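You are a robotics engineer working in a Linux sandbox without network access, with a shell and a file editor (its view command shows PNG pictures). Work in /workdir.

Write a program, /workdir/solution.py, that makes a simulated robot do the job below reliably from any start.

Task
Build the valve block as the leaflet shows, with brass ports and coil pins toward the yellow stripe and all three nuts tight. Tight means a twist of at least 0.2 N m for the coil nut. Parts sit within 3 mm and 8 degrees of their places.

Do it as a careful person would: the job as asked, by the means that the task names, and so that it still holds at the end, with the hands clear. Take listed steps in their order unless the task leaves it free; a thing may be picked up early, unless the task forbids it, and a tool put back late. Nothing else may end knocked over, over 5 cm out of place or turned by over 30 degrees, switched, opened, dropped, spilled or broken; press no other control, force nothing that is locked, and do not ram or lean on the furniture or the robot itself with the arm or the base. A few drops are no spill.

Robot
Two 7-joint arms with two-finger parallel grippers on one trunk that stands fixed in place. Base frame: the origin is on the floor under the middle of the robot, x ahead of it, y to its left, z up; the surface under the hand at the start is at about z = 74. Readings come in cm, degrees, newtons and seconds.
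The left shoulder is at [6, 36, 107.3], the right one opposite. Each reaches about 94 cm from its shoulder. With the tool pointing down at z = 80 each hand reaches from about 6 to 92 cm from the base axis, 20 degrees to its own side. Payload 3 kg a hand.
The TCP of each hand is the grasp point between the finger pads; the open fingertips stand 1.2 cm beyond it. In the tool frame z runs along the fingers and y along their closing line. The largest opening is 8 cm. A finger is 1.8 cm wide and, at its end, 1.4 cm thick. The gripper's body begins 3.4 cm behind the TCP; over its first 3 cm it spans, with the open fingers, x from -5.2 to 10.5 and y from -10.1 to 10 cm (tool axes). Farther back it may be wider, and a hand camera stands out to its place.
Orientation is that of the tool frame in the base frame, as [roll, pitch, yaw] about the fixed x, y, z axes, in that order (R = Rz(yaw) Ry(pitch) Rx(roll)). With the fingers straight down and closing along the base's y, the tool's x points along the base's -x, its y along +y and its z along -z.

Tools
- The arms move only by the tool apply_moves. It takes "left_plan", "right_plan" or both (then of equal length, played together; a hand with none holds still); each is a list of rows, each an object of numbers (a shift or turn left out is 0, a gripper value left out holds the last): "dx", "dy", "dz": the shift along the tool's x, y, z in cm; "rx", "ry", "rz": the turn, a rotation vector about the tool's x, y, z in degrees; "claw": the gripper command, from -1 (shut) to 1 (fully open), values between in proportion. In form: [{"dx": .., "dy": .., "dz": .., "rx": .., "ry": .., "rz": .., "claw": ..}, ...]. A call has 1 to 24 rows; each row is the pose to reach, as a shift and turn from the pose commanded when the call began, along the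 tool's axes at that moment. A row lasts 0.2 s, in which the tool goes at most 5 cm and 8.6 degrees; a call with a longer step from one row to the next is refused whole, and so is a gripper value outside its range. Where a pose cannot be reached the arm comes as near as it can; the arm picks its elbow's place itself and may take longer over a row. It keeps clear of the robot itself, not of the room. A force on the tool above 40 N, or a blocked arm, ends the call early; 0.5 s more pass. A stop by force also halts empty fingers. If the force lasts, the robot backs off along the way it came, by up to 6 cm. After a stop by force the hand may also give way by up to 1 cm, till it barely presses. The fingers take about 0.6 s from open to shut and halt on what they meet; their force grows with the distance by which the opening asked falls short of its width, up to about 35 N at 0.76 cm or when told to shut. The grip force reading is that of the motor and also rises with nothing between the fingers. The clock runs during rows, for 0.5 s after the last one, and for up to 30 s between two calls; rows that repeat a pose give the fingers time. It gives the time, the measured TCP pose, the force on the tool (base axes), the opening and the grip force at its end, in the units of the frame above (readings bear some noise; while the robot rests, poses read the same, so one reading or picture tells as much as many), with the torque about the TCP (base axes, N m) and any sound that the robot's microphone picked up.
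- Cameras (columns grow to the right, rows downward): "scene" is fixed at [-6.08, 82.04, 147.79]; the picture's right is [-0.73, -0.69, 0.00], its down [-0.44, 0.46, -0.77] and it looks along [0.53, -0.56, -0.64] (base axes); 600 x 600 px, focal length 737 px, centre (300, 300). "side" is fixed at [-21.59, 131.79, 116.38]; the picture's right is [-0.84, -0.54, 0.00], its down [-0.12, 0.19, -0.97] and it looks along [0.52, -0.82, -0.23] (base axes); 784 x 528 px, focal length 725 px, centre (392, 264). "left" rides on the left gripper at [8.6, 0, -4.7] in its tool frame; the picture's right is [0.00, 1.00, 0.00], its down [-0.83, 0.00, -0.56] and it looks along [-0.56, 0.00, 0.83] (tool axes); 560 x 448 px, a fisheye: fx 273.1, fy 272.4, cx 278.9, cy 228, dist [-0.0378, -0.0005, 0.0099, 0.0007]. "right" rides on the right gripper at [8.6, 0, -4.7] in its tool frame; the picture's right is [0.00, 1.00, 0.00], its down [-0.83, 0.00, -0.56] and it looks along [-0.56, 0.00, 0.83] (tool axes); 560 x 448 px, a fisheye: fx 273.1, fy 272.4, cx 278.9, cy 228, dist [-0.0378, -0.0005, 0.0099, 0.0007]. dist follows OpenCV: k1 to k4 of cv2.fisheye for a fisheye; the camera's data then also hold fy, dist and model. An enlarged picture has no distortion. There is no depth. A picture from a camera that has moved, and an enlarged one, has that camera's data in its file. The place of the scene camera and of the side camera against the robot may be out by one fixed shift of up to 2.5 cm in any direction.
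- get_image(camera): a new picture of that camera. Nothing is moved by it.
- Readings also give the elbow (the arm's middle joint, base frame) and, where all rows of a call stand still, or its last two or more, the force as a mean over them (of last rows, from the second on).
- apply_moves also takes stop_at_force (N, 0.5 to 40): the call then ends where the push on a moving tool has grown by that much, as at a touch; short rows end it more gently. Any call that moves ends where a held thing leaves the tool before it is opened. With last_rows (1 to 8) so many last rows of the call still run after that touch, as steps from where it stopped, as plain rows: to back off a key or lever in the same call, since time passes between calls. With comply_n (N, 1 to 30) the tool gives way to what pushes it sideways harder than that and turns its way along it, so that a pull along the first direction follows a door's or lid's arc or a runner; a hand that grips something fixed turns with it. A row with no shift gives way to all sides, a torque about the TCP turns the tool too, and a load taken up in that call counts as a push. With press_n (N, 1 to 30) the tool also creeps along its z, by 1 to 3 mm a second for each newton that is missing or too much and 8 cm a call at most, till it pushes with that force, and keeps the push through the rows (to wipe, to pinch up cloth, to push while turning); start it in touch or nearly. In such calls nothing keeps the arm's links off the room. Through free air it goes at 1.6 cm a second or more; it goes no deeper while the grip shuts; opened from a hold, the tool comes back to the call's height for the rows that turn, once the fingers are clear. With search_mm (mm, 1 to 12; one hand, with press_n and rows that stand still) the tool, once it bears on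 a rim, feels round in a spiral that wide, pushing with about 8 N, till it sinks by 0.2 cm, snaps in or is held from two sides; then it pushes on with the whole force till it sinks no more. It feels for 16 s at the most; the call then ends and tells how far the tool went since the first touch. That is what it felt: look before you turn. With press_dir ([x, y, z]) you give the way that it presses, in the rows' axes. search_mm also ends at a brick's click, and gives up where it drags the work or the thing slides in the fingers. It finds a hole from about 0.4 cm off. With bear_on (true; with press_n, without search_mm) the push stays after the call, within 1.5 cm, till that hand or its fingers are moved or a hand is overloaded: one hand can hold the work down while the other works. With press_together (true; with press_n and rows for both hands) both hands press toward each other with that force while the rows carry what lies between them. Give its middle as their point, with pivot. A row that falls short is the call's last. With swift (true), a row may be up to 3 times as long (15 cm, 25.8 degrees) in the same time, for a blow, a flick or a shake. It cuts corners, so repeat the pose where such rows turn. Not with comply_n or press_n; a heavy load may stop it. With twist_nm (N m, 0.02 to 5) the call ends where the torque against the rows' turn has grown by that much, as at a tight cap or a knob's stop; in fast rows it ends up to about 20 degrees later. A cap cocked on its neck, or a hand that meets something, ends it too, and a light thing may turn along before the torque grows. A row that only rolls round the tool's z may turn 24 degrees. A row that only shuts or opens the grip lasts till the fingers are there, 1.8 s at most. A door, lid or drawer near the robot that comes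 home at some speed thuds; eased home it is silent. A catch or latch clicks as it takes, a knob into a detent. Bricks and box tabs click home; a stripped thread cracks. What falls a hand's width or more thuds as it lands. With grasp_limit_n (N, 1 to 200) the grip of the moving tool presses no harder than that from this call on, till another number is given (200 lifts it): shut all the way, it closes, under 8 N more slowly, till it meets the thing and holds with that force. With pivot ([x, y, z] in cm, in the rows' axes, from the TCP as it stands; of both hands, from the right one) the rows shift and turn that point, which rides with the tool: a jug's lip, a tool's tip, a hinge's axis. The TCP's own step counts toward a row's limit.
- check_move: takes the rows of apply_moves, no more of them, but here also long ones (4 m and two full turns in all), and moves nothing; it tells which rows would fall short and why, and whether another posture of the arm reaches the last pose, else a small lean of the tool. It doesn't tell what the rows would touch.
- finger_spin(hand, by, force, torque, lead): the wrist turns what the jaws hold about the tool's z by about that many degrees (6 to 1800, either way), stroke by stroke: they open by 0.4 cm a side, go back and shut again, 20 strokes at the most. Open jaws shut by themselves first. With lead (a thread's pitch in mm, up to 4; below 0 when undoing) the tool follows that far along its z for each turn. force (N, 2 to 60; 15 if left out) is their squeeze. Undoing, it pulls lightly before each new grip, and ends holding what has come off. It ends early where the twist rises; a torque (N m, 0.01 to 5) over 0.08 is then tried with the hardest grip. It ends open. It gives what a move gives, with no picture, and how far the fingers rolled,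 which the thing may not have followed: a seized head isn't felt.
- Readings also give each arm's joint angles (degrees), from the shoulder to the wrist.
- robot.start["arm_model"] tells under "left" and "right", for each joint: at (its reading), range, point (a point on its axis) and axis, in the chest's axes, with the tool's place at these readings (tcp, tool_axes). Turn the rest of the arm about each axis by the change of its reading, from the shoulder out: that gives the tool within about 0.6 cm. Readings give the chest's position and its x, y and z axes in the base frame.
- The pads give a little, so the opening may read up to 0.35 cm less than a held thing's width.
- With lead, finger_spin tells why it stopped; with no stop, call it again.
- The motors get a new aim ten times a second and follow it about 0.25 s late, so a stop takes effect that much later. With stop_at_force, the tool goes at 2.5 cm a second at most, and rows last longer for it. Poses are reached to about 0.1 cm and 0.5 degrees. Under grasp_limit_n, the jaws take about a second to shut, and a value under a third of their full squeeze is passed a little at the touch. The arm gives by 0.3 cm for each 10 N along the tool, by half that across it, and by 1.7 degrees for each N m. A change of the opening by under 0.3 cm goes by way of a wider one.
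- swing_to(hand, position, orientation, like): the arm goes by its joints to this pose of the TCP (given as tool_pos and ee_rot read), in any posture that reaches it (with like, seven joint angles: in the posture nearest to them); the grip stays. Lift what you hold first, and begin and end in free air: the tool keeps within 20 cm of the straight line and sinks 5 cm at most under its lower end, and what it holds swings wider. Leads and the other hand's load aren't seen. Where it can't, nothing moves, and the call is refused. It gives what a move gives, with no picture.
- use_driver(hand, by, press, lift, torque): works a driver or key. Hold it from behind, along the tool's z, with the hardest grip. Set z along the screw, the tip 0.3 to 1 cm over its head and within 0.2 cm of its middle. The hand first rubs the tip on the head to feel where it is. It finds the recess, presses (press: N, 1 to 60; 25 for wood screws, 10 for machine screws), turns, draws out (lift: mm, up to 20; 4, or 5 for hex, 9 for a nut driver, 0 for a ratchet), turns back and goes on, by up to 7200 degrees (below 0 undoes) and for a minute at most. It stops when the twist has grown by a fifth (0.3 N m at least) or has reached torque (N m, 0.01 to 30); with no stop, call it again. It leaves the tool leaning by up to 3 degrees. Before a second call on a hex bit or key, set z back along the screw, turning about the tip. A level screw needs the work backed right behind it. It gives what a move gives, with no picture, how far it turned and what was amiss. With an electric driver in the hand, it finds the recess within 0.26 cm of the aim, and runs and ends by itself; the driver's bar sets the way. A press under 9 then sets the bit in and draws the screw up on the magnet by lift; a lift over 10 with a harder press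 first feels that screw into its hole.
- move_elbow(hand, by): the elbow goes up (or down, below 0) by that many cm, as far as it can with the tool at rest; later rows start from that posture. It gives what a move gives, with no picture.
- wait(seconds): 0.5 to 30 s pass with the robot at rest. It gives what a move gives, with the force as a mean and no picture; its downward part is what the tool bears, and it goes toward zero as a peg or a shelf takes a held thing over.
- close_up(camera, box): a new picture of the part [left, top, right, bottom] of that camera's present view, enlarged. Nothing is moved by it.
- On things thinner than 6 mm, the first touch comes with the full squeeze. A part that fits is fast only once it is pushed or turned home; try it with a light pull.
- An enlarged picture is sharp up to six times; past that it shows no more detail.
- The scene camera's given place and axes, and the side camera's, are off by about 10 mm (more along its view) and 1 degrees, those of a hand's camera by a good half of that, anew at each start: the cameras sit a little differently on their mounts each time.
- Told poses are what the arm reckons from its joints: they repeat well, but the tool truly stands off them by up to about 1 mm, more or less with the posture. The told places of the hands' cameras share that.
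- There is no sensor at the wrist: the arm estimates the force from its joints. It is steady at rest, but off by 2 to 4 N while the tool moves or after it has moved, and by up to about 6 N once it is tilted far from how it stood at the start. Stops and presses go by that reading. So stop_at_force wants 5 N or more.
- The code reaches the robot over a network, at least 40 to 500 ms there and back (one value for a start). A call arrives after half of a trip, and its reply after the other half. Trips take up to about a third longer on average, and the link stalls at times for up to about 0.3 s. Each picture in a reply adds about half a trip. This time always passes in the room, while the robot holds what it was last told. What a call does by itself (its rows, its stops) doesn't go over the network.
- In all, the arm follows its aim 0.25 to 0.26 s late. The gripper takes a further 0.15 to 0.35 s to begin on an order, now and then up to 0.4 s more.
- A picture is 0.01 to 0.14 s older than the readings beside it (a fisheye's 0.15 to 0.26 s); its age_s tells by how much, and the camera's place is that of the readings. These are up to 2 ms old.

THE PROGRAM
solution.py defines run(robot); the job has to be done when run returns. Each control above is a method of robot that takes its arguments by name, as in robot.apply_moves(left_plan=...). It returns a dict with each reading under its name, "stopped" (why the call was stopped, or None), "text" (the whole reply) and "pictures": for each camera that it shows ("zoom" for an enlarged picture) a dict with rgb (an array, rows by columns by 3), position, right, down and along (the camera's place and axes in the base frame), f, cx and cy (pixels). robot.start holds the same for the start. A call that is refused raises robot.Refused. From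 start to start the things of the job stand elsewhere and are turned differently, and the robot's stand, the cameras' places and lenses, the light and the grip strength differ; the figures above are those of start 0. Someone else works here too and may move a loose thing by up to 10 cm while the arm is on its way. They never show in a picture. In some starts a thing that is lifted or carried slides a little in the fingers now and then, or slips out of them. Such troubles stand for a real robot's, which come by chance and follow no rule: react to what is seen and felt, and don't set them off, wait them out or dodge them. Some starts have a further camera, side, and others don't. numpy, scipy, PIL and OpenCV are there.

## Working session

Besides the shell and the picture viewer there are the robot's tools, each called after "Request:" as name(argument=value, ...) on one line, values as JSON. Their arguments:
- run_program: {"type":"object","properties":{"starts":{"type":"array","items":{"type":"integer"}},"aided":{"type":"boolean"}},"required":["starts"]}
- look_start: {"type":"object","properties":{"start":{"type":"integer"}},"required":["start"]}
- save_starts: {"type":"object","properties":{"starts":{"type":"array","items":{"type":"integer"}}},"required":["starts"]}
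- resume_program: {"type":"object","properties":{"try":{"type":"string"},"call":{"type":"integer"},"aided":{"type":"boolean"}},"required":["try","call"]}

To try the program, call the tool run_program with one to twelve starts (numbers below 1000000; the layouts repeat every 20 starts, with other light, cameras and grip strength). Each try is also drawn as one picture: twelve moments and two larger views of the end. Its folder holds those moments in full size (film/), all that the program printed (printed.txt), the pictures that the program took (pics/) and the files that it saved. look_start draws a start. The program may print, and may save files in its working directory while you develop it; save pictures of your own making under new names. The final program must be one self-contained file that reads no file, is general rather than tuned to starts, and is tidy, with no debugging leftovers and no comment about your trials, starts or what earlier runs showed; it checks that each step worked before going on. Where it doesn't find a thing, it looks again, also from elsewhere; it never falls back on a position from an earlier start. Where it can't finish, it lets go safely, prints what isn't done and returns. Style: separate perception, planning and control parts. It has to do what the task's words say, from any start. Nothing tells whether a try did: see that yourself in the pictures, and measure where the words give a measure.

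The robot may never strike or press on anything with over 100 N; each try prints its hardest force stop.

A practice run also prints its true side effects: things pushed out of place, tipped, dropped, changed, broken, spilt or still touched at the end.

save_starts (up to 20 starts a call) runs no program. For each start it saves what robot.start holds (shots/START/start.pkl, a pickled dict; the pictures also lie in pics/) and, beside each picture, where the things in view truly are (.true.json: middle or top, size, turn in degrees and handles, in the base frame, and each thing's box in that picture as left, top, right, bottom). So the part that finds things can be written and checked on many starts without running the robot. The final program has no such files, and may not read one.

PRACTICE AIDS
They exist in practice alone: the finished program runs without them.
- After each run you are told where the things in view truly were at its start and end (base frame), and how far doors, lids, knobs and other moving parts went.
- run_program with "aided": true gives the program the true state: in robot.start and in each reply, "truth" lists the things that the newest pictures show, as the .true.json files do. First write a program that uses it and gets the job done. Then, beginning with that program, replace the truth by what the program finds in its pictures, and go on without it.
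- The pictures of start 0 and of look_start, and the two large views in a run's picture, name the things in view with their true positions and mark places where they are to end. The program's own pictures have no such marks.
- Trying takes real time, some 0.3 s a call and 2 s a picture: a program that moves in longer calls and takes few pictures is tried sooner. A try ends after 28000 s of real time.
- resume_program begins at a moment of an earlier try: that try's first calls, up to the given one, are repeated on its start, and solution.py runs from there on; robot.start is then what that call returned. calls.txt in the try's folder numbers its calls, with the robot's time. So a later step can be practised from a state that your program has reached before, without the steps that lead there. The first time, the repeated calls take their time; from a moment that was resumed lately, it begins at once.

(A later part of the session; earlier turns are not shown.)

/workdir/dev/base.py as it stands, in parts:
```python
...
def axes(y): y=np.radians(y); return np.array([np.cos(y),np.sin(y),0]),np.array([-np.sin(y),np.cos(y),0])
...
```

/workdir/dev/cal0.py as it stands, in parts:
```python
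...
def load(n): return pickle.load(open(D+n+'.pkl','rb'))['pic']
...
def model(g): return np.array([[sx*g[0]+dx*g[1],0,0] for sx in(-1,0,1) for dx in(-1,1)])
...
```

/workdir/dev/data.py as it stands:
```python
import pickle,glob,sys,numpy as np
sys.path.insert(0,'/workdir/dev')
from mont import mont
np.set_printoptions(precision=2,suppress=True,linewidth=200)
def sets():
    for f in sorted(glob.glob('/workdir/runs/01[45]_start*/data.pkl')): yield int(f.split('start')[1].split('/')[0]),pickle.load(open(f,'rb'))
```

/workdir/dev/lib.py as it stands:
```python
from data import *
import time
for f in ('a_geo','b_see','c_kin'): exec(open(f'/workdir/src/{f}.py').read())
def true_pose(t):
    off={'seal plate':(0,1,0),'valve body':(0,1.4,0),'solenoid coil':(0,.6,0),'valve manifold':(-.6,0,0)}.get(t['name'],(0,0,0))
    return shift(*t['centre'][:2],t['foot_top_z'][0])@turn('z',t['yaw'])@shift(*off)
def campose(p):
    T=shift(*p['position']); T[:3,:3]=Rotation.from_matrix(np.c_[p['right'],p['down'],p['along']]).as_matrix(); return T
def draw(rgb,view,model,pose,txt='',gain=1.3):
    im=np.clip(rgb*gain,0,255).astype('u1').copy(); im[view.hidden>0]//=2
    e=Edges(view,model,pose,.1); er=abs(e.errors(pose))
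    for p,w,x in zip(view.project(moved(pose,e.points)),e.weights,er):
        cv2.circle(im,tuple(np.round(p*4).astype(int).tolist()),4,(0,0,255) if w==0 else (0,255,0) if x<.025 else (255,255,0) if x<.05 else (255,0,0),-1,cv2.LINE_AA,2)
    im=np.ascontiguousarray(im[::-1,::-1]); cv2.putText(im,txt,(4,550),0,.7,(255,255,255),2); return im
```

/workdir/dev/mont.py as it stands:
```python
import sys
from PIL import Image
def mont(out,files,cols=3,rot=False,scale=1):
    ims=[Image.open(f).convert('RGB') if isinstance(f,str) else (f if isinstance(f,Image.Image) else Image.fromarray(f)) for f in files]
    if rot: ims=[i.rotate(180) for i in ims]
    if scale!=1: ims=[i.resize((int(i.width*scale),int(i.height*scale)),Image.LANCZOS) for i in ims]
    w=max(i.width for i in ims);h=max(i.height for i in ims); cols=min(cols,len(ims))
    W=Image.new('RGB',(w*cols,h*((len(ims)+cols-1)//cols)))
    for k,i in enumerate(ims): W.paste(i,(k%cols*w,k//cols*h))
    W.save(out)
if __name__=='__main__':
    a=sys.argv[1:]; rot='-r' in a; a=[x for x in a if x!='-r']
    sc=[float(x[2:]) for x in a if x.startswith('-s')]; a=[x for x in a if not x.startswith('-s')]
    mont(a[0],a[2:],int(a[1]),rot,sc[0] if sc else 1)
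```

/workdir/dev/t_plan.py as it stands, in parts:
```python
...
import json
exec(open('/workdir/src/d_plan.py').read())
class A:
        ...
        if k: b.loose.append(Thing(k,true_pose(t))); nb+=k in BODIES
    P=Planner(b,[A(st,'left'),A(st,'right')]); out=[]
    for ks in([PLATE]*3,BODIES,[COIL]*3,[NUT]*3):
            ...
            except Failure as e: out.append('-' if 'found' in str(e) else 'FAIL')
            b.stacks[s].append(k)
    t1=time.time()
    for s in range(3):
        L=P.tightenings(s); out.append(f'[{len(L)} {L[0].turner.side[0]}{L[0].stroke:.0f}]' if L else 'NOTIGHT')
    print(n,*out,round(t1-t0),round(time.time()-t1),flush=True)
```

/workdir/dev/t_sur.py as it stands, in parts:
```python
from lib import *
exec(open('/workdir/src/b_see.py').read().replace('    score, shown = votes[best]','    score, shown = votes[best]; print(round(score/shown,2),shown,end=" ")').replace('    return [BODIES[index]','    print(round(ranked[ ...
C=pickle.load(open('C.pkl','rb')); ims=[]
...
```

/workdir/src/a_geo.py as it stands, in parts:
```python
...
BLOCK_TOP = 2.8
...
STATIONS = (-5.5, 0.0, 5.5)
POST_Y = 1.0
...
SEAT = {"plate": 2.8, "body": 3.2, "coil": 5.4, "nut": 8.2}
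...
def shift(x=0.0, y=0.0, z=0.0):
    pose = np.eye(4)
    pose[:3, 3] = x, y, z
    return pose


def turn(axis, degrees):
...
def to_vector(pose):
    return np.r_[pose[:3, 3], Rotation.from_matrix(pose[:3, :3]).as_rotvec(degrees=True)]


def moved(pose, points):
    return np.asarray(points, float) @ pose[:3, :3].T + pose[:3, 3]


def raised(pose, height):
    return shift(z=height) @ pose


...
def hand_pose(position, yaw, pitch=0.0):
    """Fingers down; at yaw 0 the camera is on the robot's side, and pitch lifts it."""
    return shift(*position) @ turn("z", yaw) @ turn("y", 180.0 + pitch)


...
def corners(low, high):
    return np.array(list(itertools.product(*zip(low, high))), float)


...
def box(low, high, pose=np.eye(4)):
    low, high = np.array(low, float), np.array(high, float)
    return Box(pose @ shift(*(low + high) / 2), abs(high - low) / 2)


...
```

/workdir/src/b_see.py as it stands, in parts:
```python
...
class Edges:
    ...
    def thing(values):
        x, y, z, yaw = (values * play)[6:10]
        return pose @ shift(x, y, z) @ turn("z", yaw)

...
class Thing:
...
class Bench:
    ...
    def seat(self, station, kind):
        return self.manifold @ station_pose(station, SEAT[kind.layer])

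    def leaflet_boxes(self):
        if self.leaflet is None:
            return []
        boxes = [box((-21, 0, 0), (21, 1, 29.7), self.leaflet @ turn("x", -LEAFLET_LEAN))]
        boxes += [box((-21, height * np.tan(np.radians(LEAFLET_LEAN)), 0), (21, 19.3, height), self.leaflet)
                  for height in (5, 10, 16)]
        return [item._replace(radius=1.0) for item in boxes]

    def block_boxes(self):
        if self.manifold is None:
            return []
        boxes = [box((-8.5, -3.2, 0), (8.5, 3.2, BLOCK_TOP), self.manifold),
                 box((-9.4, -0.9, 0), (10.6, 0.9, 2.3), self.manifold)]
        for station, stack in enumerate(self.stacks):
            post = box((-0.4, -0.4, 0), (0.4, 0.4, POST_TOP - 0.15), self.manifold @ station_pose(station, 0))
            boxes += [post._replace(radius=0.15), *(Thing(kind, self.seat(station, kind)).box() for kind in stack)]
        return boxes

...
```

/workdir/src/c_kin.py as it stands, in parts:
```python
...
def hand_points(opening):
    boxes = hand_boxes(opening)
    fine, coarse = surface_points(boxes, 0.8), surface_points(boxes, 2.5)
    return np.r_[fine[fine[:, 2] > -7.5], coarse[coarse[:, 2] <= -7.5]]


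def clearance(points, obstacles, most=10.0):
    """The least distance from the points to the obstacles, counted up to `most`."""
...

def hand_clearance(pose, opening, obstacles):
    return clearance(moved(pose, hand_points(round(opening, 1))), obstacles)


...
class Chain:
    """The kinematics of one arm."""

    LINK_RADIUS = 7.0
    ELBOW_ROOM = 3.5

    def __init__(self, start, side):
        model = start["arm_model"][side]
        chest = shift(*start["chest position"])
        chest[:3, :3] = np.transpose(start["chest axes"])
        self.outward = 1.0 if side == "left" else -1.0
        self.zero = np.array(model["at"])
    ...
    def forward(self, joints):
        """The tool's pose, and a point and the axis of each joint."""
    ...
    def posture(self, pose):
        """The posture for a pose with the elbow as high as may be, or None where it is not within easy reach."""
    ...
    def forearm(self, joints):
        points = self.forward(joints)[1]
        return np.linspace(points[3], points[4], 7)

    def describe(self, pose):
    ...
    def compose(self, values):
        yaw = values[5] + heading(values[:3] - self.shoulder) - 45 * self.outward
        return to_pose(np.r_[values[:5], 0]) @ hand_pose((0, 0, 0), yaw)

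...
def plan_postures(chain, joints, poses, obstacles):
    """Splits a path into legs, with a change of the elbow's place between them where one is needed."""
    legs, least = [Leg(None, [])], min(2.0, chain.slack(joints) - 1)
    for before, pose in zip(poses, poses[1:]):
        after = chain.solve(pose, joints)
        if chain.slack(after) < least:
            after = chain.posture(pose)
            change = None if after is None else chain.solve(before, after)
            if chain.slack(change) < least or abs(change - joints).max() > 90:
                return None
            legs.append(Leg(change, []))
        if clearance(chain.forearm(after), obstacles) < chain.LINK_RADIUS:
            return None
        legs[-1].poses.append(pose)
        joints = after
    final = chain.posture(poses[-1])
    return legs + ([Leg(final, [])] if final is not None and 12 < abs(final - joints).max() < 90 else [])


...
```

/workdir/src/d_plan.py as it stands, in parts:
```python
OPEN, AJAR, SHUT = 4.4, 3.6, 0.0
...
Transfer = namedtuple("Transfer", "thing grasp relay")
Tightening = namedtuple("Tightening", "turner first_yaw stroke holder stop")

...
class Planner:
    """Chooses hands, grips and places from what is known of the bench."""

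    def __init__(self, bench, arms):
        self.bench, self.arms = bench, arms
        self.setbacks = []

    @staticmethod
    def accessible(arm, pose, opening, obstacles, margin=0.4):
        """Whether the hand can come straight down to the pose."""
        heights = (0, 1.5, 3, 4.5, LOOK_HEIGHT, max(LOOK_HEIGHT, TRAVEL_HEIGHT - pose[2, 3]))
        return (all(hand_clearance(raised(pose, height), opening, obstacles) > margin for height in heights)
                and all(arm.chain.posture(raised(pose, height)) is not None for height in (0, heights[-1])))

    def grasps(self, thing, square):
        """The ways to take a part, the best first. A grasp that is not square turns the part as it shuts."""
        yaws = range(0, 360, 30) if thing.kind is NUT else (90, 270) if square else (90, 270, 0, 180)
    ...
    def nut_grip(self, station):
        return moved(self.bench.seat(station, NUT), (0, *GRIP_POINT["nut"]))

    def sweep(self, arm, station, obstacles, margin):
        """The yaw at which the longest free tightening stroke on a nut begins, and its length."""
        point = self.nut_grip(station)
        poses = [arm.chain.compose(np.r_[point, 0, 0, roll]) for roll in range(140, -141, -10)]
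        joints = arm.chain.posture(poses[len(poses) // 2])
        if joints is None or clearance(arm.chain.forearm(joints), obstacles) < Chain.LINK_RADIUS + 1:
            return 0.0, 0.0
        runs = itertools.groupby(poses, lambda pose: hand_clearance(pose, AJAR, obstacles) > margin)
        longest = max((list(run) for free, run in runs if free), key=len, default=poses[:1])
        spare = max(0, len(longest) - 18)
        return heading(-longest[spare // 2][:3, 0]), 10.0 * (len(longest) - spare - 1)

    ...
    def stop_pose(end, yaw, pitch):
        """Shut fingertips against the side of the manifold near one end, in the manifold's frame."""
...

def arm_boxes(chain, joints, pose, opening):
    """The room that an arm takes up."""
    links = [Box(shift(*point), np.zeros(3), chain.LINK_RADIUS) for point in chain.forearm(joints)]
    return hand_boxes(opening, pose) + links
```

```bash
cd /workdir/dev && sed -i "s/    P=Planner(b/    b.bare_spots=np.array([(x,y,74.) for x in range(int(max(32,min(t.middle[0] for t in b.loose)+3)),80,3) for y in range(-28,55,3)])\n    P=Planner(b/" t_plan.py && cat > t_x.py <<'E'
exec(open('t_plan.py').read())
bench=b; self=P; print(to_vector(b.manifold))
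others = bench.leaflet_boxes() + bench.block_boxes()[1:]
for end in (1,-1):
  for yaw in range(0,360,45):
    for pitch in (-22,25,40):
        stop=P.stop_pose(end,yaw,pitch); pose=b.manifold@stop
        if stop[:2, 2] @ (end, -end) > -0.1: continue
        o=[]
        for turner,holder in itertools.permutations(P.arms):
            q=holder.chain.posture(pose)
            if q is None: o.append(None); continue
            room=arm_boxes(holder.chain,q,pose,SHUT); o.append([P.sweep(turner,s,r,2.5)[1] for r in (room,room[:12]) for s in (1-end,1)])
        print(end,yaw,pitch,stop[:3,3],round(min(hand_clearance(raised(pose,h),SHUT,others) for h in (0,1.5,3,4.5,6)),2),o)
E
python3 t_x.py 12
```

```text
12 l270 l270 l270 l270 l90 r270 r270 r270 r270 r r l NOTIGHT NOTIGHT [2 l110] 1 1
[53.16  0.04 74.    0.    0.   26.  ]
1 0 25 [ 8.06 -4.75  2.67] 0.0 [[0.0, 0.0, 90.0, 0.0], [0.0, 0.0, 90.0, 0.0]]
1 0 40 [ 6.63 -5.5   2.7 ] 0.0 [None, [0.0, 0.0, 90.0, 0.0]]
1 90 -22 [ 7.9  -4.58  2.65] 0.0 [[0.0, 0.0, 0.0, 0.0], [0.0, 0.0, 0.0, 0.0]]
1 135 -22 [ 7.78 -5.23  2.65] 0.49 [[0.0, 0.0, 130.0, 60.0], [0.0, 0.0, 120.0, 60.0]]
1 180 -22 [ 4.77 -4.75  2.65] -0.15 [[0.0, 0.0, 60.0, 0.0], [0.0, 0.0, 60.0, 0.0]]
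1 270 25 [ 7.9  -4.62  2.67] 0.0 [[0.0, 0.0, 10.0, 0.0], [0.0, 0.0, 10.0, 0.0]]
1 270 40 [ 7.9  -4.76  2.7 ] 0.0 [[0.0, 0.0, 50.0, 0.0], None]
1 315 25 [ 7.81 -5.26  2.67] 0.0 [[0.0, 0.0, 80.0, 0.0], [0.0, 0.0, 100.0, 0.0]]
1 315 40 [ 7.91 -5.36  2.7 ] 0.37 [[0.0, 0.0, 100.0, 0.0], None]
-1 0 25 [-8.06  4.75  2.67] 0.3 [[80.0, 0.0, 80.0, 0.0], [80.0, 0.0, 80.0, 0.0]]
-1 0 40 [-6.63  5.5   2.7 ] 0.26 [[20.0, 0.0, 20.0, 0.0], [20.0, 0.0, 20.0, 0.0]]
-1 90 -22 [-7.9   4.58  2.65] -0.03 [[0.0, 0.0, 0.0, 0.0], [0.0, 0.0, 0.0, 0.0]]
-1 135 -22 [-7.78  5.23  2.65] 0.0 [[90.0, 0.0, 90.0, 0.0], [70.0, 0.0, 100.0, 0.0]]
-1 180 -22 [-4.77  4.75  2.65] -0.15 [[70.0, 0.0, 70.0, 0.0], [0.0, 0.0, 0.0, 0.0]]
-1 270 25 [-7.9   4.62  2.67] 0.0 [[0.0, 0.0, 0.0, 0.0], None]
-1 270 40 [-7.9   4.76  2.7 ] 0.3 [[40.0, 0.0, 40.0, 0.0], None]
-1 315 25 [-7.81  5.26  2.67] 0.0 [[90.0, 0.0, 90.0, 0.0], [30.0, 0.0, 60.0, 0.0]]
-1 315 40 [-7.91  5.36  2.7 ] 0.61 [[110.0, 0.0, 110.0, 0.0], [80.0, 0.0, 80.0, 0.0]]
```

```bash
cd /workdir/dev && cat > t_x.py <<'E'
exec(open('t_plan.py').read())
L,R=P.arms
pose=b.manifold@P.stop_pose(1,135,-22); q=R.chain.posture(pose); print(pose[:3,3],q); print(R.chain.forward(q)[1])
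p=L.chain.compose(np.r_[P.nut_grip(0),0,0,0]); q=L.chain.posture(p); print(p[:3,3],q); print(L.chain.forward(q)[1])
E
python3 t_x.py 12; ls ../runs/013_start0/film
```

```text
12 l270 l270 l270 l270 l90 r270 r270 r270 r270 r r l NOTIGHT NOTIGHT [2 l110] 1 0
[62.45 -1.25 76.65] [  27.67   52.8     0.19   82.21   17.92   61.64 -144.04]
[[  6.02 -36.   107.3 ]
 [  6.02 -36.   107.3 ]
 [ 28.31 -24.3  126.4 ]
 [ 32.71 -21.95 119.83]
 [ 61.86  -6.52  98.51]
 [ 61.86  -6.52  98.51]
 [ 65.99  -2.48  85.92]]
[47.78 -1.48 83.7 ] [ 41.92  23.78   0.   124.84  -0.    31.38 -44.99]
[[  6.    36.   107.3 ]
 [  6.    36.   107.3 ]
 [ 15.49  27.49 136.22]
 [ 21.1   22.45 132.89]
 [ 41.22   4.39 104.4 ]
 [ 41.22   4.39 104.4 ]
 [ 47.78  -1.48  93.7 ]]
00_191s.png
01_195s.png
02_217s.png
03_230s.png
04_242s.png
05_247s.png
06_266s.png
07_274s.png
08_280s.png
09_286s.png
10_308s.png
11_308s.png
```

View /workdir/runs/013_start0/film.png

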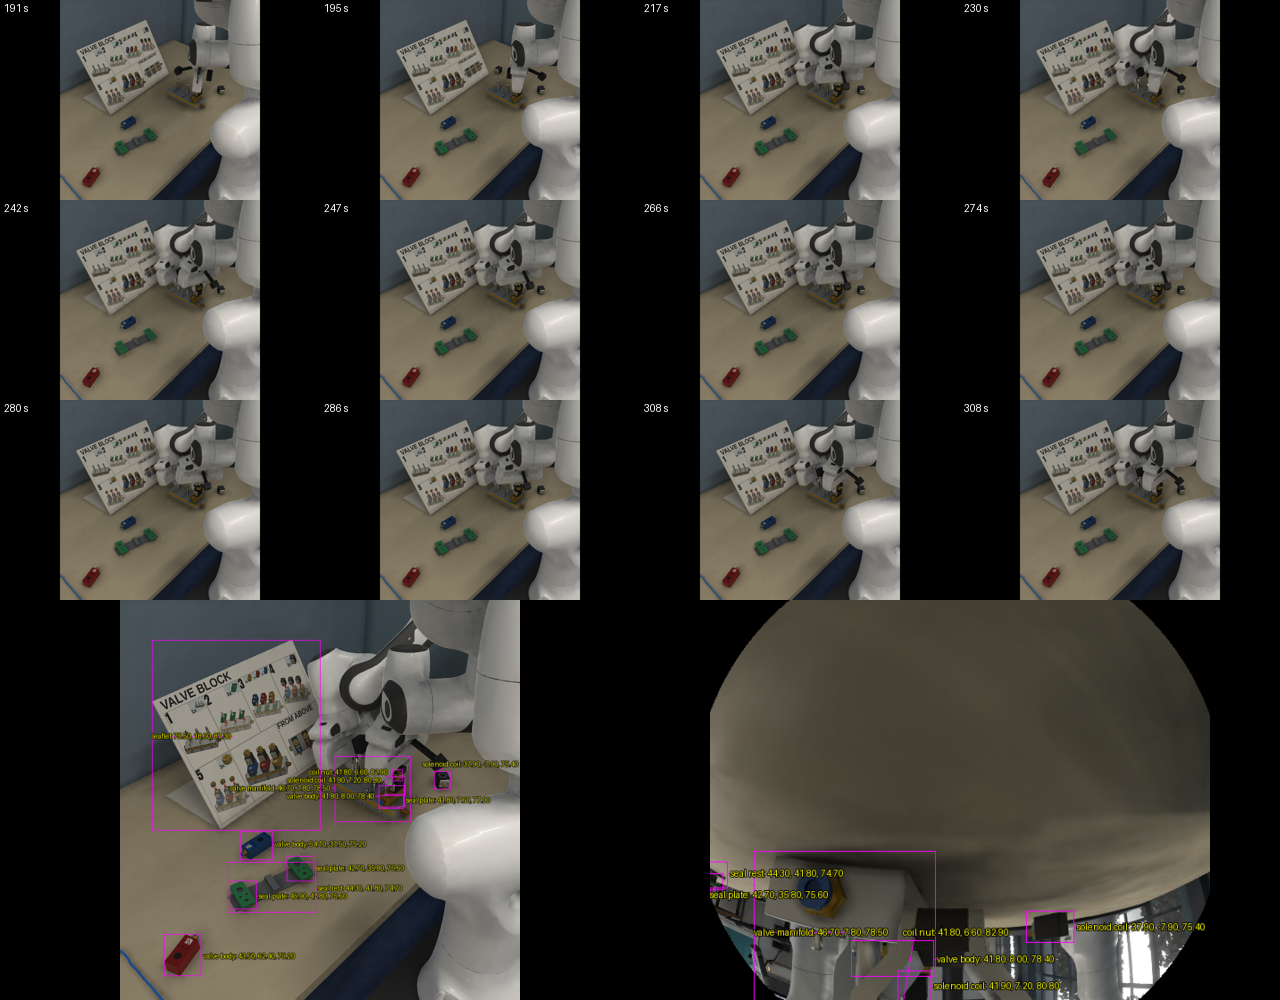

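```bash
cd /workdir && python3 dev/mont.py view/a.png 2 shots/0/pics/000_side.png runs/013_start0/film/05_247s.png; cd dev; python3 - <<'E'
from lib import *
st=pickle.load(open('../shots/0/start.pkl','rb'))
for h in('left','right'):
    c=Chain(st,h); print(c.axes[5],c.axes[6],c.low,c.high)
E
```

```text
[ 0.18  0.98 -0.  ] [-0.  0.  1.] [-164.  -99. -164.    6. -164.  -33. -209.] [164.  99. 164. 174. 164. 179. 119.]
[-0.35  0.94 -0.  ] [ 0.  0. -1.] [-164.  -99. -164.    6. -164.  -33. -209.] [164.  99. 164. 174. 164. 179. 119.]
```

View /workdir/view/a.png

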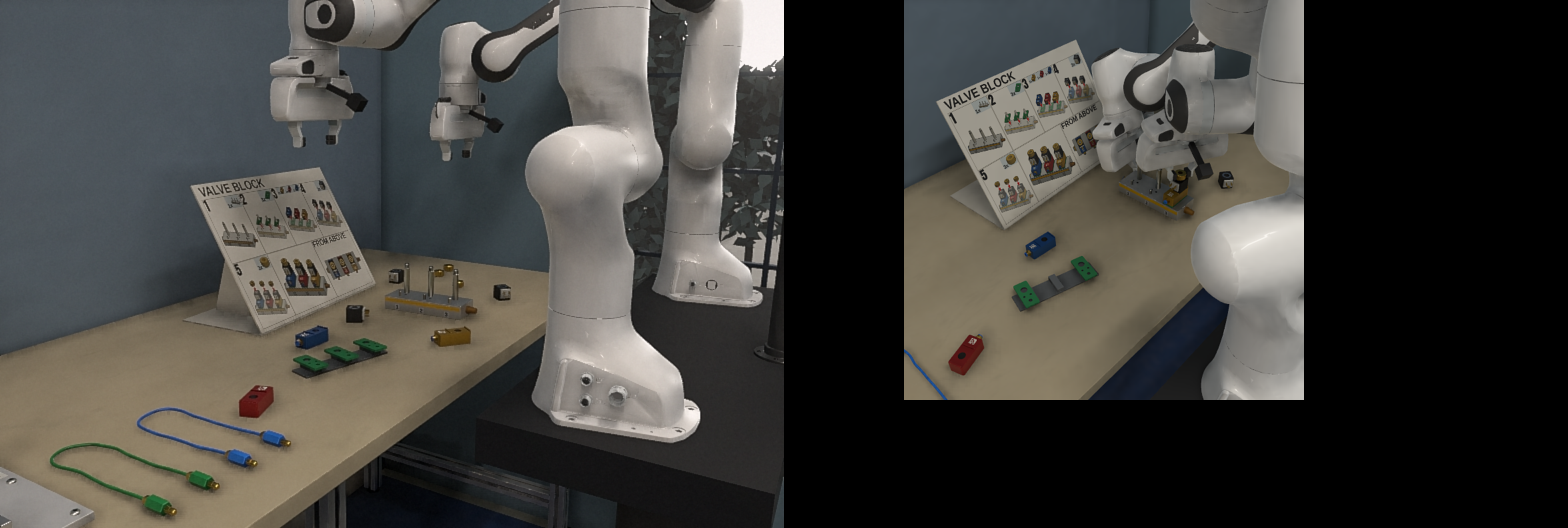

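```bash
cd /workdir && python3 - <<'E'
s=open('src/c_kin.py').read()
s=s.replace("LINK_RADIUS = 7.0","LINK_RADIUS = 5.8")
s=s.replace('''        points = self.forward(joints)[1]
        return np.linspace(points[3], points[4], 7)
''','''        """The centres of balls that cover the forearm, which bulges to one side at the wrist."""
        _, points, axes = self.forward(joints)
        centres = np.linspace(points[3], points[4], 8)
        return np.r_[centres, centres[-3:] + axes[5] * [[5.0], [6.5], [7.0]]]
''')
s=s.replace("obstacles) < chain.LINK_RADIUS:","obstacles) < chain.LINK_RADIUS + 1:")
open('src/c_kin.py','w').write(s)
s=open('src/d_plan.py').read()
a=s.index('    @staticmethod\n    def stop_pose'); b=s.index('def arm_boxes')
s=s[:a]+'''    def stops(self, end):
        """Poses in the manifold's frame that set shut fingertips against its side at one end, leaning away from it."""
        bench = self.bench
        others = bench.leaflet_boxes() + bench.block_boxes()[1:] + [thing.box(0.3) for thing in bench.loose]
        for lean, way, yaw in itertools.product((22, 34, 46), (-100, -70, -35, 0, 30), range(0, 360, 30)):
            pose = turn("z", way) @ turn("y", lean) @ hand_pose((0, 0, 0), yaw)
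            points = moved(pose, hand_points(SHUT))
            low = points[points[:, 2] < points[:, 2].min() + 1.7]
            touching = low[low[:, 1] > low[:, 1].max() - 0.1]
            if norm(low, axis=1).max() < 4:
                pose = turn("z", 90 - 90 * end) @ shift(7.9 - touching[:, 0].mean(), -3.3 - low[:, 1].max(),
                                                       1.2 - low[:, 2].min()) @ pose
                if all(hand_clearance(bench.manifold @ step, SHUT, others) > 0.3 for step in stop_path(pose)):
                    yield pose

    def tightenings(self, station):
        """Ways to tighten a nut while the other hand keeps the manifold from turning along, the best first."""
        plans = []
        stops = [stop for end in (1, -1) if end * STATIONS[station] <= 0 for stop in self.stops(end)]
        for (turner, holder), stop in itertools.product(itertools.permutations(self.arms), stops):
            pose, entry = self.bench.manifold @ stop, self.bench.manifold @ stop_path(stop)[0]
            joints = holder.chain.posture(pose)
            if joints is None or holder.chain.posture(entry) is None:
                continue
            room = arm_boxes(holder.chain, joints, pose, SHUT) + self.bench.leaflet_boxes()
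            first_yaw, stroke = self.sweep(turner, station, room, 2.2)
            if stroke >= 40 and self.accessible(turner, hand_pose(self.nut_grip(station), first_yaw - stroke / 2), AJAR, room, 2.2):
                lean = np.degrees(np.arccos(-stop[2, 2]))
                plans.append((lean - min(stroke, 90), Tightening(turner, first_yaw, stroke, holder, stop)))
        return [plan for _, plan in sorted(plans, key=lambda item: item[0])]


def stop_path(stop):
    """Down beside the manifold, then in to its side."""
    aside = np.sign(stop[0, 3]) * np.array([1.0, -1.0])
    return [shift(*aside, height) @ stop for height in (12, 9, 6, 4, 2, 0)] + [stop]


'''+s[b:]
s=s.replace("< Chain.LINK_RADIUS + 1:","< Chain.LINK_RADIUS + margin:")
open('src/d_plan.py','w').write(s)
E
cd dev; sed -i "s/{L\[0\].stroke:.0f}/{L[0].stroke:.0f} {np.degrees(np.arccos(-L[0].stop[2,2])):.0f}/" t_plan.py; python3 t_plan.py 0 1 2 3 4 5 6 7 8 9 > /tmp/a & python3 t_plan.py 10 11 12 13 14 15 16 17 18 19 >/tmp/b; wait; cat /tmp/a /tmp/b
```

```text
0 l270 l90 l90 l90 l90 r270 l90 r270 r270 r r r [6 r90 34] NOTIGHT NOTIGHT 1 1
1 l90 l270 l90 l90 l270 l270 r270 r270 r270 l l r [7 l90 22] NOTIGHT NOTIGHT 1 1
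2 l90 l90 l90 l270 l90 l270p12t15R r90 l270 r270p-24t-30R r l l NOTIGHT NOTIGHT [2 l40 22] 1 1
3 l270 l270 l270 l270 l270 l270 l90 r270 l90 l r r [3 l60 34] NOTIGHT NOTIGHT 1 1
4 r270 r270 l270p-12R r90 l270 l270 r270 r270 r90 l l l [6 r80 22] NOTIGHT [1 l100 22] 1 1
5 l270 l270 l90 l270 l270 l270 r90 r90 l270p12 r l l [7 l80 22] NOTIGHT NOTIGHT 0 2
6 l90 l270 l90 l90p-12 l270 l90 r90 r270 FAIL l r l [6 l100 22] NOTIGHT NOTIGHT 1 1
7 l270 l270 l90 l90 l270 l270 r270 r270 r270 r l r [2 l80 34] NOTIGHT [1 l50 34] 1 2
8 l90 l90 l90p12R l270 l270 l270 r90 r90 r270 l r l [3 r100 22] NOTIGHT [1 l40 34] 1 2
9 r270 r270 r270 l270 l270 l270 r90 r270 r90 r r r [3 l80 22] NOTIGHT [3 r110 22] 1 2
10 l270 l270 l270 l270 l90 r90 r270 l270 r270p12 r l l [5 l90 22] NOTIGHT [3 r90 34] 1 1
11 l270 l270 l270 l270 l270 l90t-30R l90 l270 r270t15R r r l [2 l80 22] NOTIGHT [3 r80 22] 0 1
12 l270 l270 l270 l270 l90 r270 r270 r270 r270 r r l NOTIGHT NOTIGHT [3 l80 22] 1 1
13 l270 l270 l270 l90 l90 l270 r90 l90p-12 l0R l r r [7 r90 22] NOTIGHT [3 l80 22] 1 1
14 l90 l90 r270 l270 l270 l90 r90 l270 l270p-12t30R r r l [2 r90 22] NOTIGHT NOTIGHT 1 1
15 r270 r270 l90p12R l90 l270 l270 r270 r90 r90 r l r [4 r90 22] NOTIGHT [1 l80 34] 1 2
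16 l90 l270 l270 l90 l270 l270 r90 l90 r270 r r r [7 l90 22] NOTIGHT NOTIGHT 0 2
17 l270 l270 l270 l90 l270p-12t-15R l270p-12 r90 r90 l90p24t-30R l l r [7 l100 22] NOTIGHT [3 r100 34] 1 2
18 r270 r270 r270p12R r90 l90 l270 r270 r90 r270t30R r r l NOTIGHT NOTIGHT [3 l70 22] 1 1
19 l270 l270 l270 l270 l270 l270 r90 r90 l270 r r r NOTIGHT NOTIGHT [3 l70 22] 1 1
```

```bash
cd /workdir && python3 - <<'E'
s=open('src/d_plan.py').read()
a=s.index('        for lean, way, yaw in'); b=s.index('    def tightenings')
s=s[:a]+'''        for lean, way, yaw in itertools.product((15, 25, 35, 45, 55), range(-120, 46, 15), range(0, 360, 15)):
            pose = turn("z", way) @ turn("y", lean) @ hand_pose((0, 0, 0), yaw)
            points = moved(pose, hand_points(SHUT))
            floor = points[norm(points, axis=1) < 3, 2].min() - 1.3
            low = points[points[:, 2] < floor + BLOCK_TOP + 0.1]
            touching = low[low[:, 1] > low[:, 1].max() - 0.1]
            if points[:, 2].min() > floor + 0.8 and norm(touching, axis=1).max() < 3:
                pose = turn("z", 90 - 90 * end) @ shift(7.7 - touching[:, 0].min(), -3.3 - low[:, 1].max(), -floor) @ pose
                if all(hand_clearance(bench.manifold @ step, SHUT, others) > 0.3 for step in stop_path(pose)[::-1]):
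                    yield pose

'''+s[b:]
s=s.replace("room, 2.2)","room, 2.0)")
open('src/d_plan.py','w').write(s)
s=open('src/b_see.py').read()
s=s.replace('''            boxes += [post._replace(radius=0.15), *(Thing(kind, self.seat(station, kind)).box() for kind in stack)]
''','''            boxes += [post._replace(radius=0.15)] + [box(solid.points.min(0), solid.points.max(0), self.seat(station, kind))
                                                     for kind in stack for solid in kind.model[0]]
''')
open('src/b_see.py','w').write(s)
E
cd dev; python3 t_plan.py 0 1 2 3 4 5 6 7 8 9 > /tmp/a & python3 t_plan.py 10 11 12 13 14 15 16 17 18 19 >/tmp/b; wait; cat /tmp/a /tmp/b | sed -E 's/^([0-9]+) .* [lr] [lr] [lr] /\1 /'
```

```text
0 [119 r100 15] [12 r100 55] [14 l80 45] 0 34
1 [183 l90 15] [17 l80 45] [55 r80 15] 1 36
2 NOTIGHT [1 l40 35] [31 l170 25] 1 17
3 [58 l170 25] [11 r80 25] NOTIGHT 1 20
4 [157 r80 15] [13 r100 55] [80 l90 15] 1 36
5 [166 l80 15] [20 l90 55] [67 r100 15] 0 35
6 [185 l90 15] [36 l80 25] NOTIGHT 1 31
7 [73 l90 25] [9 l90 55] [50 l170 25] 0 33
8 [158 r90 15] [19 r70 25] [30 l80 35] 1 29
9 [130 l90 15] [24 l100 55] [51 r90 15] 1 49
10 [142 l90 15] [26 l80 25] [68 r80 15] 1 39
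11 [161 l90 15] [41 l80 25] [80 r90 15] 1 33
12 [3 l60 55] [7 l60 25] [86 l110 15] 1 28
13 [184 r90 15] [30 r100 45] [75 l100 15] 1 37
14 [141 r90 15] [13 r60 15] [38 l80 35] 1 27
15 [156 r90 15] [23 r100 55] [40 l90 35] 1 34
16 [165 l90 15] [23 l70 25] [78 r90 15] 0 30
17 [187 l90 15] [50 l80 25] [69 r90 15] 1 35
18 NOTIGHT [2 l60 25] [85 l100 15] 1 15
19 [5 l70 55] [4 l60 25] [76 l100 15] 1 44
```

```bash
cd /workdir && python3 - <<'E'
s=open('src/d_plan.py').read()
a=s.index('    def stops('); b=s.index('def arm_boxes')
s=s[:a]+'''    def stops(self, station):
        """Paths that set shut fingertips in the way of the manifold as it turns with a nut, the most upright first."""
        bench = self.bench
        others = bench.leaflet_boxes() + bench.block_boxes()[1:] + [thing.box(0.3) for thing in bench.loose]
        for along, lean, end in itertools.product((7.7, 4.8, 1.9), (25, 15, 35, 45, 55), (1, -1)):
            if along - end * STATIONS[station] > 4:
                for pose in fingertip_poses(lean):
                    stop = shift(along, -3.3) @ pose
                    path = [shift(1, -1, height) @ stop for height in (12, 9, 6, 4, 2, 0)] + [stop]
                    path = [turn("z", 90 - 90 * end) @ step for step in path]
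                    if all(hand_clearance(bench.manifold @ step, SHUT, others, 0.4) > 0.3 for step in path[::-1]):
                        yield path

    def tightenings(self, station):
        """Ways to tighten a nut while the other hand keeps the manifold from turning along, the best first."""
        short = []
        for path in self.stops(station):
            entry, stop = self.bench.manifold @ path[0], self.bench.manifold @ path[-1]
            for turner, holder in itertools.permutations(self.arms):
                joints = holder.chain.posture(stop)
                if joints is None or holder.chain.posture(entry) is None:
                    continue
                room = arm_boxes(holder.chain, joints, stop, SHUT) + self.bench.leaflet_boxes()
                plan = Tightening(turner, *self.sweep(turner, station, room, 2.0), holder, path)
                middle = hand_pose(self.nut_grip(station), plan.first_yaw - plan.stroke / 2)
                if plan.stroke >= 40 and self.accessible(turner, middle, AJAR, room, 2.0):
                    if plan.stroke >= 70:
                        yield plan
                    else:
                        short.append(plan)
        yield from sorted(short, key=lambda plan: -plan.stroke)


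@functools.cache
def fingertip_poses(lean):
    """Poses of a shut hand of that lean whose fingertips touch a low wall at y = 0, from x = 0 on."""
    poses = []
    for way, yaw in itertools.product(range(-120, 46, 15), range(0, 360, 15)):
        pose = turn("z", way) @ turn("y", lean) @ hand_pose((0, 0, 0), yaw)
        points = moved(pose, hand_points(SHUT))
        floor = points[norm(points, axis=1) < 3, 2].min() - 1.3
        low = points[points[:, 2] < floor + BLOCK_TOP + 0.1]
        touching = low[low[:, 1] > low[:, 1].max() - 0.1]
        if points[:, 2].min() > floor + 0.8 and norm(touching, axis=1).max() < 3:
            poses.append(shift(-touching[:, 0].min(), -low[:, 1].max(), -floor) @ pose)
    return poses


'''+s[b:]
s=s.replace('"turner first_yaw stroke holder stop"','"turner first_yaw stroke holder path"')
s=s.replace("hand_clearance(pose, AJAR, obstacles) > margin","hand_clearance(pose, AJAR, obstacles, 3) > margin")
open('src/d_plan.py','w').write(s)
s=open('src/c_kin.py').read()
s=s.replace('''def hand_clearance(pose, opening, obstacles):
    return clearance(moved(pose, hand_points(round(opening, 1))), obstacles)''','''def hand_clearance(pose, opening, obstacles, most=4.0):
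    return clearance(moved(pose, hand_points(round(opening, 1))), obstacles, most)''')
open('src/c_kin.py','w').write(s)
s=open('dev/t_plan.py').read()
a=s.index("        L=P.tight"); b=s.index("    print(n")
s=s[:a]+'''        L=next(P.tightenings(s),None); out.append(f'[{L.turner.side[0]}{L.stroke:.0f} lean{np.degrees(np.arccos(-L.path[-1][2,2])):.0f} x{L.path[-1][0,3]:.0f}]' if L else 'NOTIGHT')
'''+s[b:].replace("flush","to_vector(b.manifold)[[0,1,5]].round(),b.leaflet[:2,3].round() if b.leaflet is not None else 0,flush")
open('dev/t_plan.py','w').write(s)
E
cd dev; export OMP_NUM_THREADS=1; python3 t_plan.py 0 1 2 3 4 5 6 7 8 9 > /tmp/a & python3 t_plan.py 10 11 12 13 14 15 16 17 18 19 >/tmp/b; wait; cat /tmp/a /tmp/b | sed -E 's/^([0-9]+) .* [lr] [lr] [lr] /\1 /'
```

```text
0 [r110 lean25 x9] [r100 lean55 x9] [l70 lean45 x-7] 1 19 [  47.    8. -176.] [66. 18.]
1 [l70 lean25 x8] [l80 lean45 x9] [r70 lean25 x-7] 1 18 [ 42.  19. -39.] [69. 22.]
2 [l60 lean55 x3] [l40 lean35 x-8] [l170 lean25 x-8] 1 20 [60. 24. 12.] [77. 27.]
3 [l170 lean25 x8] [r70 lean25 x8] NOTIGHT 1 8 [  59.   22. -171.] [74. 23.]
4 [r70 lean25 x8] [r100 lean55 x9] [l70 lean25 x-8] 2 20 [48.  7. 70.] [71. 13.]
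5 [l70 lean25 x7] [l70 lean45 x9] [r70 lean25 x-8] 1 16 [ 54.   9. -46.] [79. 17.]
6 [l70 lean25 x8] [l70 lean25 x7] NOTIGHT 1 6 [ 53.  10. -90.] [72. 10.]
7 [l70 lean25 x8] [l70 lean45 x9] [r70 lean25 x-8] 1 15 [ 41.  10. -16.] [75. 20.]
8 [r70 lean25 x7] [r70 lean25 x8] [l70 lean35 x-8] 1 7 [ 60.   8. 161.] [81. 17.]
9 [l70 lean25 x7] [l100 lean55 x9] [r70 lean25 x-8] 1 13 [ 49.  -6. -99.] [69. -9.]
10 [l80 lean25 x7] [l80 lean25 x8] [r70 lean25 x-8] 2 5 [  40.   -4. -134.] [68. 12.]
11 [l70 lean25 x7] [l70 lean25 x8] [r70 lean25 x-8] 1 4 [ 48.   2. -96.] [69. 21.]
12 [l60 lean55 x7] [l60 lean25 x-8] [l90 lean25 x-8] 1 37 [53.  0. 26.] [73.  4.]
13 [r70 lean25 x8] [r100 lean45 x9] [l70 lean25 x-8] 1 15 [62.  8. 93.] [90. 13.]
14 [r70 lean25 x9] [r70 lean35 x7] [l70 lean35 x-8] 1 13 [ 56.  20. 166.] [79.  5.]
15 [r70 lean25 x9] [r100 lean55 x9] [l70 lean25 x-8] 1 17 [ 51.  12. 147.] [67. 13.]
16 [l70 lean25 x9] [l70 lean25 x8] [r80 lean25 x-8] 0 4 [ 45.  10. -57.] [81. 19.]
17 [l70 lean25 x8] [l70 lean25 x8] [r70 lean25 x-8] 1 5 [ 59.  17. -91.] [80. 15.]
18 NOTIGHT [l60 lean25 x-9] [r90 lean25 x-7] 2 14 [51.  4. 16.] [66. 16.]
19 [l70 lean55 x9] [l60 lean25 x-9] [l80 lean25 x-8] 1 25 [49. 20. 31.] [74. 20.]
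```

```bash
cd /workdir && python3 - <<'E'
s=open('src/d_plan.py').read()
a=s.index('    def stops('); b=s.index('@functools.cache')
s=s[:a]+'''    def tightenings(self, station):
        """Ways to tighten a nut while the other hand keeps the manifold from turning along, the best first."""
        bench, short = self.bench, []
        others = bench.leaflet_boxes() + bench.block_boxes()[1:] + [thing.box(0.3) for thing in bench.loose]
        for path, opening in itertools.chain(nut_holds(station), corner_stops(station)):
            poses = [bench.manifold @ step for step in path]
            if any(hand_clearance(pose, opening, others, 0.4) < 0.3 for pose in poses[::-1]):
                continue
            for turner, holder in itertools.permutations(self.arms):
                joints = holder.chain.posture(poses[-1])
                if joints is None or holder.chain.posture(poses[0]) is None:
                    continue
                room = arm_boxes(holder.chain, joints, poses[-1], opening) + bench.leaflet_boxes()
                plan = Tightening(turner, *self.sweep(turner, station, room, 2.0), holder, path, opening)
                middle = hand_pose(self.nut_grip(station), plan.first_yaw - plan.stroke / 2)
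                if plan.stroke >= 30 and self.accessible(turner, middle, AJAR, room, 2.0):
                    if plan.stroke >= 70:
                        yield plan
                    else:
                        short.append(plan)
        yield from sorted(short, key=lambda plan: -plan.stroke)


def nut_holds(station):
    """Paths in the manifold's frame, with their openings, that lead round the nut at the other end."""
    if STATIONS[station]:
        for pitch, yaw in itertools.product((45, 30, -30, 60), range(0, 360, 15)):
            hold = hand_pose((-STATIONS[station], POST_Y, 0), yaw, pitch) @ shift(z=-0.5)
            tips = moved(hold, corners((-0.9, 0, 1.2), (0.9, 0, 1.2)))[:, 2].min()
            hold = raised(hold, SEAT["nut"] + 0.35 - tips)
            yield [raised(hold, height) for height in (6, 4, 2, 0)], OPEN + 0.4


def corner_stops(station):
    """Paths in the manifold's frame that set shut fingertips in the way of a corner that would swing round."""
    for lean, end in itertools.product((25, 15, 35, 45, 55), (1, -1)):
        if end * STATIONS[station] <= 0:
            for pose in fingertip_poses(lean):
                stop = shift(7.7, -3.3) @ pose
                path = [shift(1, -1, height) @ stop for height in (12, 9, 6, 4, 2, 0)] + [stop]
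                yield [turn("z", 90 - 90 * end) @ step for step in path], SHUT


'''+s[b:]
s=s.replace('holder path"','holder path opening"')
open('src/d_plan.py','w').write(s)
E
cd dev; sed -i "s/            b.stacks\[s\].append(k)/            b.stacks[s].append(k)\n    b.loose=[]/" t_plan.py; export OMP_NUM_THREADS=1; python3 t_plan.py 0 1 2 3 4 5 6 7 8 9 > /tmp/a & python3 t_plan.py 10 11 12 13 14 15 16 17 18 19 >/tmp/b; wait; cat /tmp/a /tmp/b | sed -E 's/^([0-9]+) .* [lr] [lr] [lr] /\1 /'
```

```text
0 [l80 lean30 x6] [r100 lean55 x9] [l70 lean45 x-7] 1 19 [  47.    8. -176.] [66. 18.]
1 [l90 lean60 x6] [l80 lean45 x9] [r70 lean25 x-7] 1 19 [ 42.  19. -39.] [69. 22.]
2 [r30 lean60 x6] [l40 lean35 x-8] [l70 lean60 x-6] 1 12 [60. 24. 12.] [77. 27.]
3 [l70 lean60 x6] [r70 lean25 x8] [r40 lean60 x-6] 1 7 [  59.   22. -171.] [74. 23.]
4 [r80 lean30 x6] [r100 lean55 x9] [l70 lean30 x-6] 2 22 [48.  7. 70.] [71. 13.]
5 [l90 lean60 x6] [l70 lean45 x9] [r80 lean60 x-6] 1 19 [ 54.   9. -46.] [79. 17.]
6 [l90 lean60 x6] [l70 lean25 x7] [r80 lean30 x-6] 1 6 [ 53.  10. -90.] [72. 10.]
7 [l90 lean60 x6] [l70 lean45 x9] [l70 lean60 x-6] 1 17 [ 41.  10. -16.] [75. 20.]
8 [r70 lean25 x7] [r70 lean25 x8] [l70 lean60 x-6] 1 7 [ 60.   8. 161.] [81. 17.]
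9 [l90 lean60 x6] [l100 lean55 x9] [r80 lean30 x-6] 1 14 [ 49.  -6. -99.] [69. -9.]
10 [l70 lean30 x6] [l80 lean25 x8] [r80 lean30 x-6] 1 6 [  40.   -4. -134.] [68. 12.]
11 [l90 lean60 x6] [l70 lean25 x8] [r80 lean30 x-6] 1 5 [ 48.   2. -96.] [69. 21.]
12 [r70 lean30 x6] [l60 lean25 x-8] [l80 lean30 x-6] 1 14 [53.  0. 26.] [73.  4.]
13 [r70 lean30 x6] [r100 lean45 x9] [l70 lean30 x-6] 1 17 [62.  8. 93.] [90. 13.]
14 [r70 lean25 x9] [r70 lean35 x7] [l70 lean35 x-8] 1 19 [ 56.  20. 166.] [79.  5.]
15 [r80 lean30 x6] [r100 lean55 x9] [l80 lean60 x-6] 1 20 [ 51.  12. 147.] [67. 13.]
16 [l90 lean60 x6] [l70 lean25 x8] [r70 lean30 x-6] 1 6 [ 45.  10. -57.] [81. 19.]
17 [l80 lean30 x6] [l70 lean25 x8] [r80 lean30 x-6] 1 6 [ 59.  17. -91.] [80. 15.]
18 [r50 lean60 x6] [l60 lean25 x-9] [l80 lean30 x-6] 1 13 [51.  4. 16.] [66. 16.]
19 [r90 lean60 x6] [l60 lean25 x-9] [l80 lean30 x-6] 0 16 [49. 20. 31.] [74. 20.]
```

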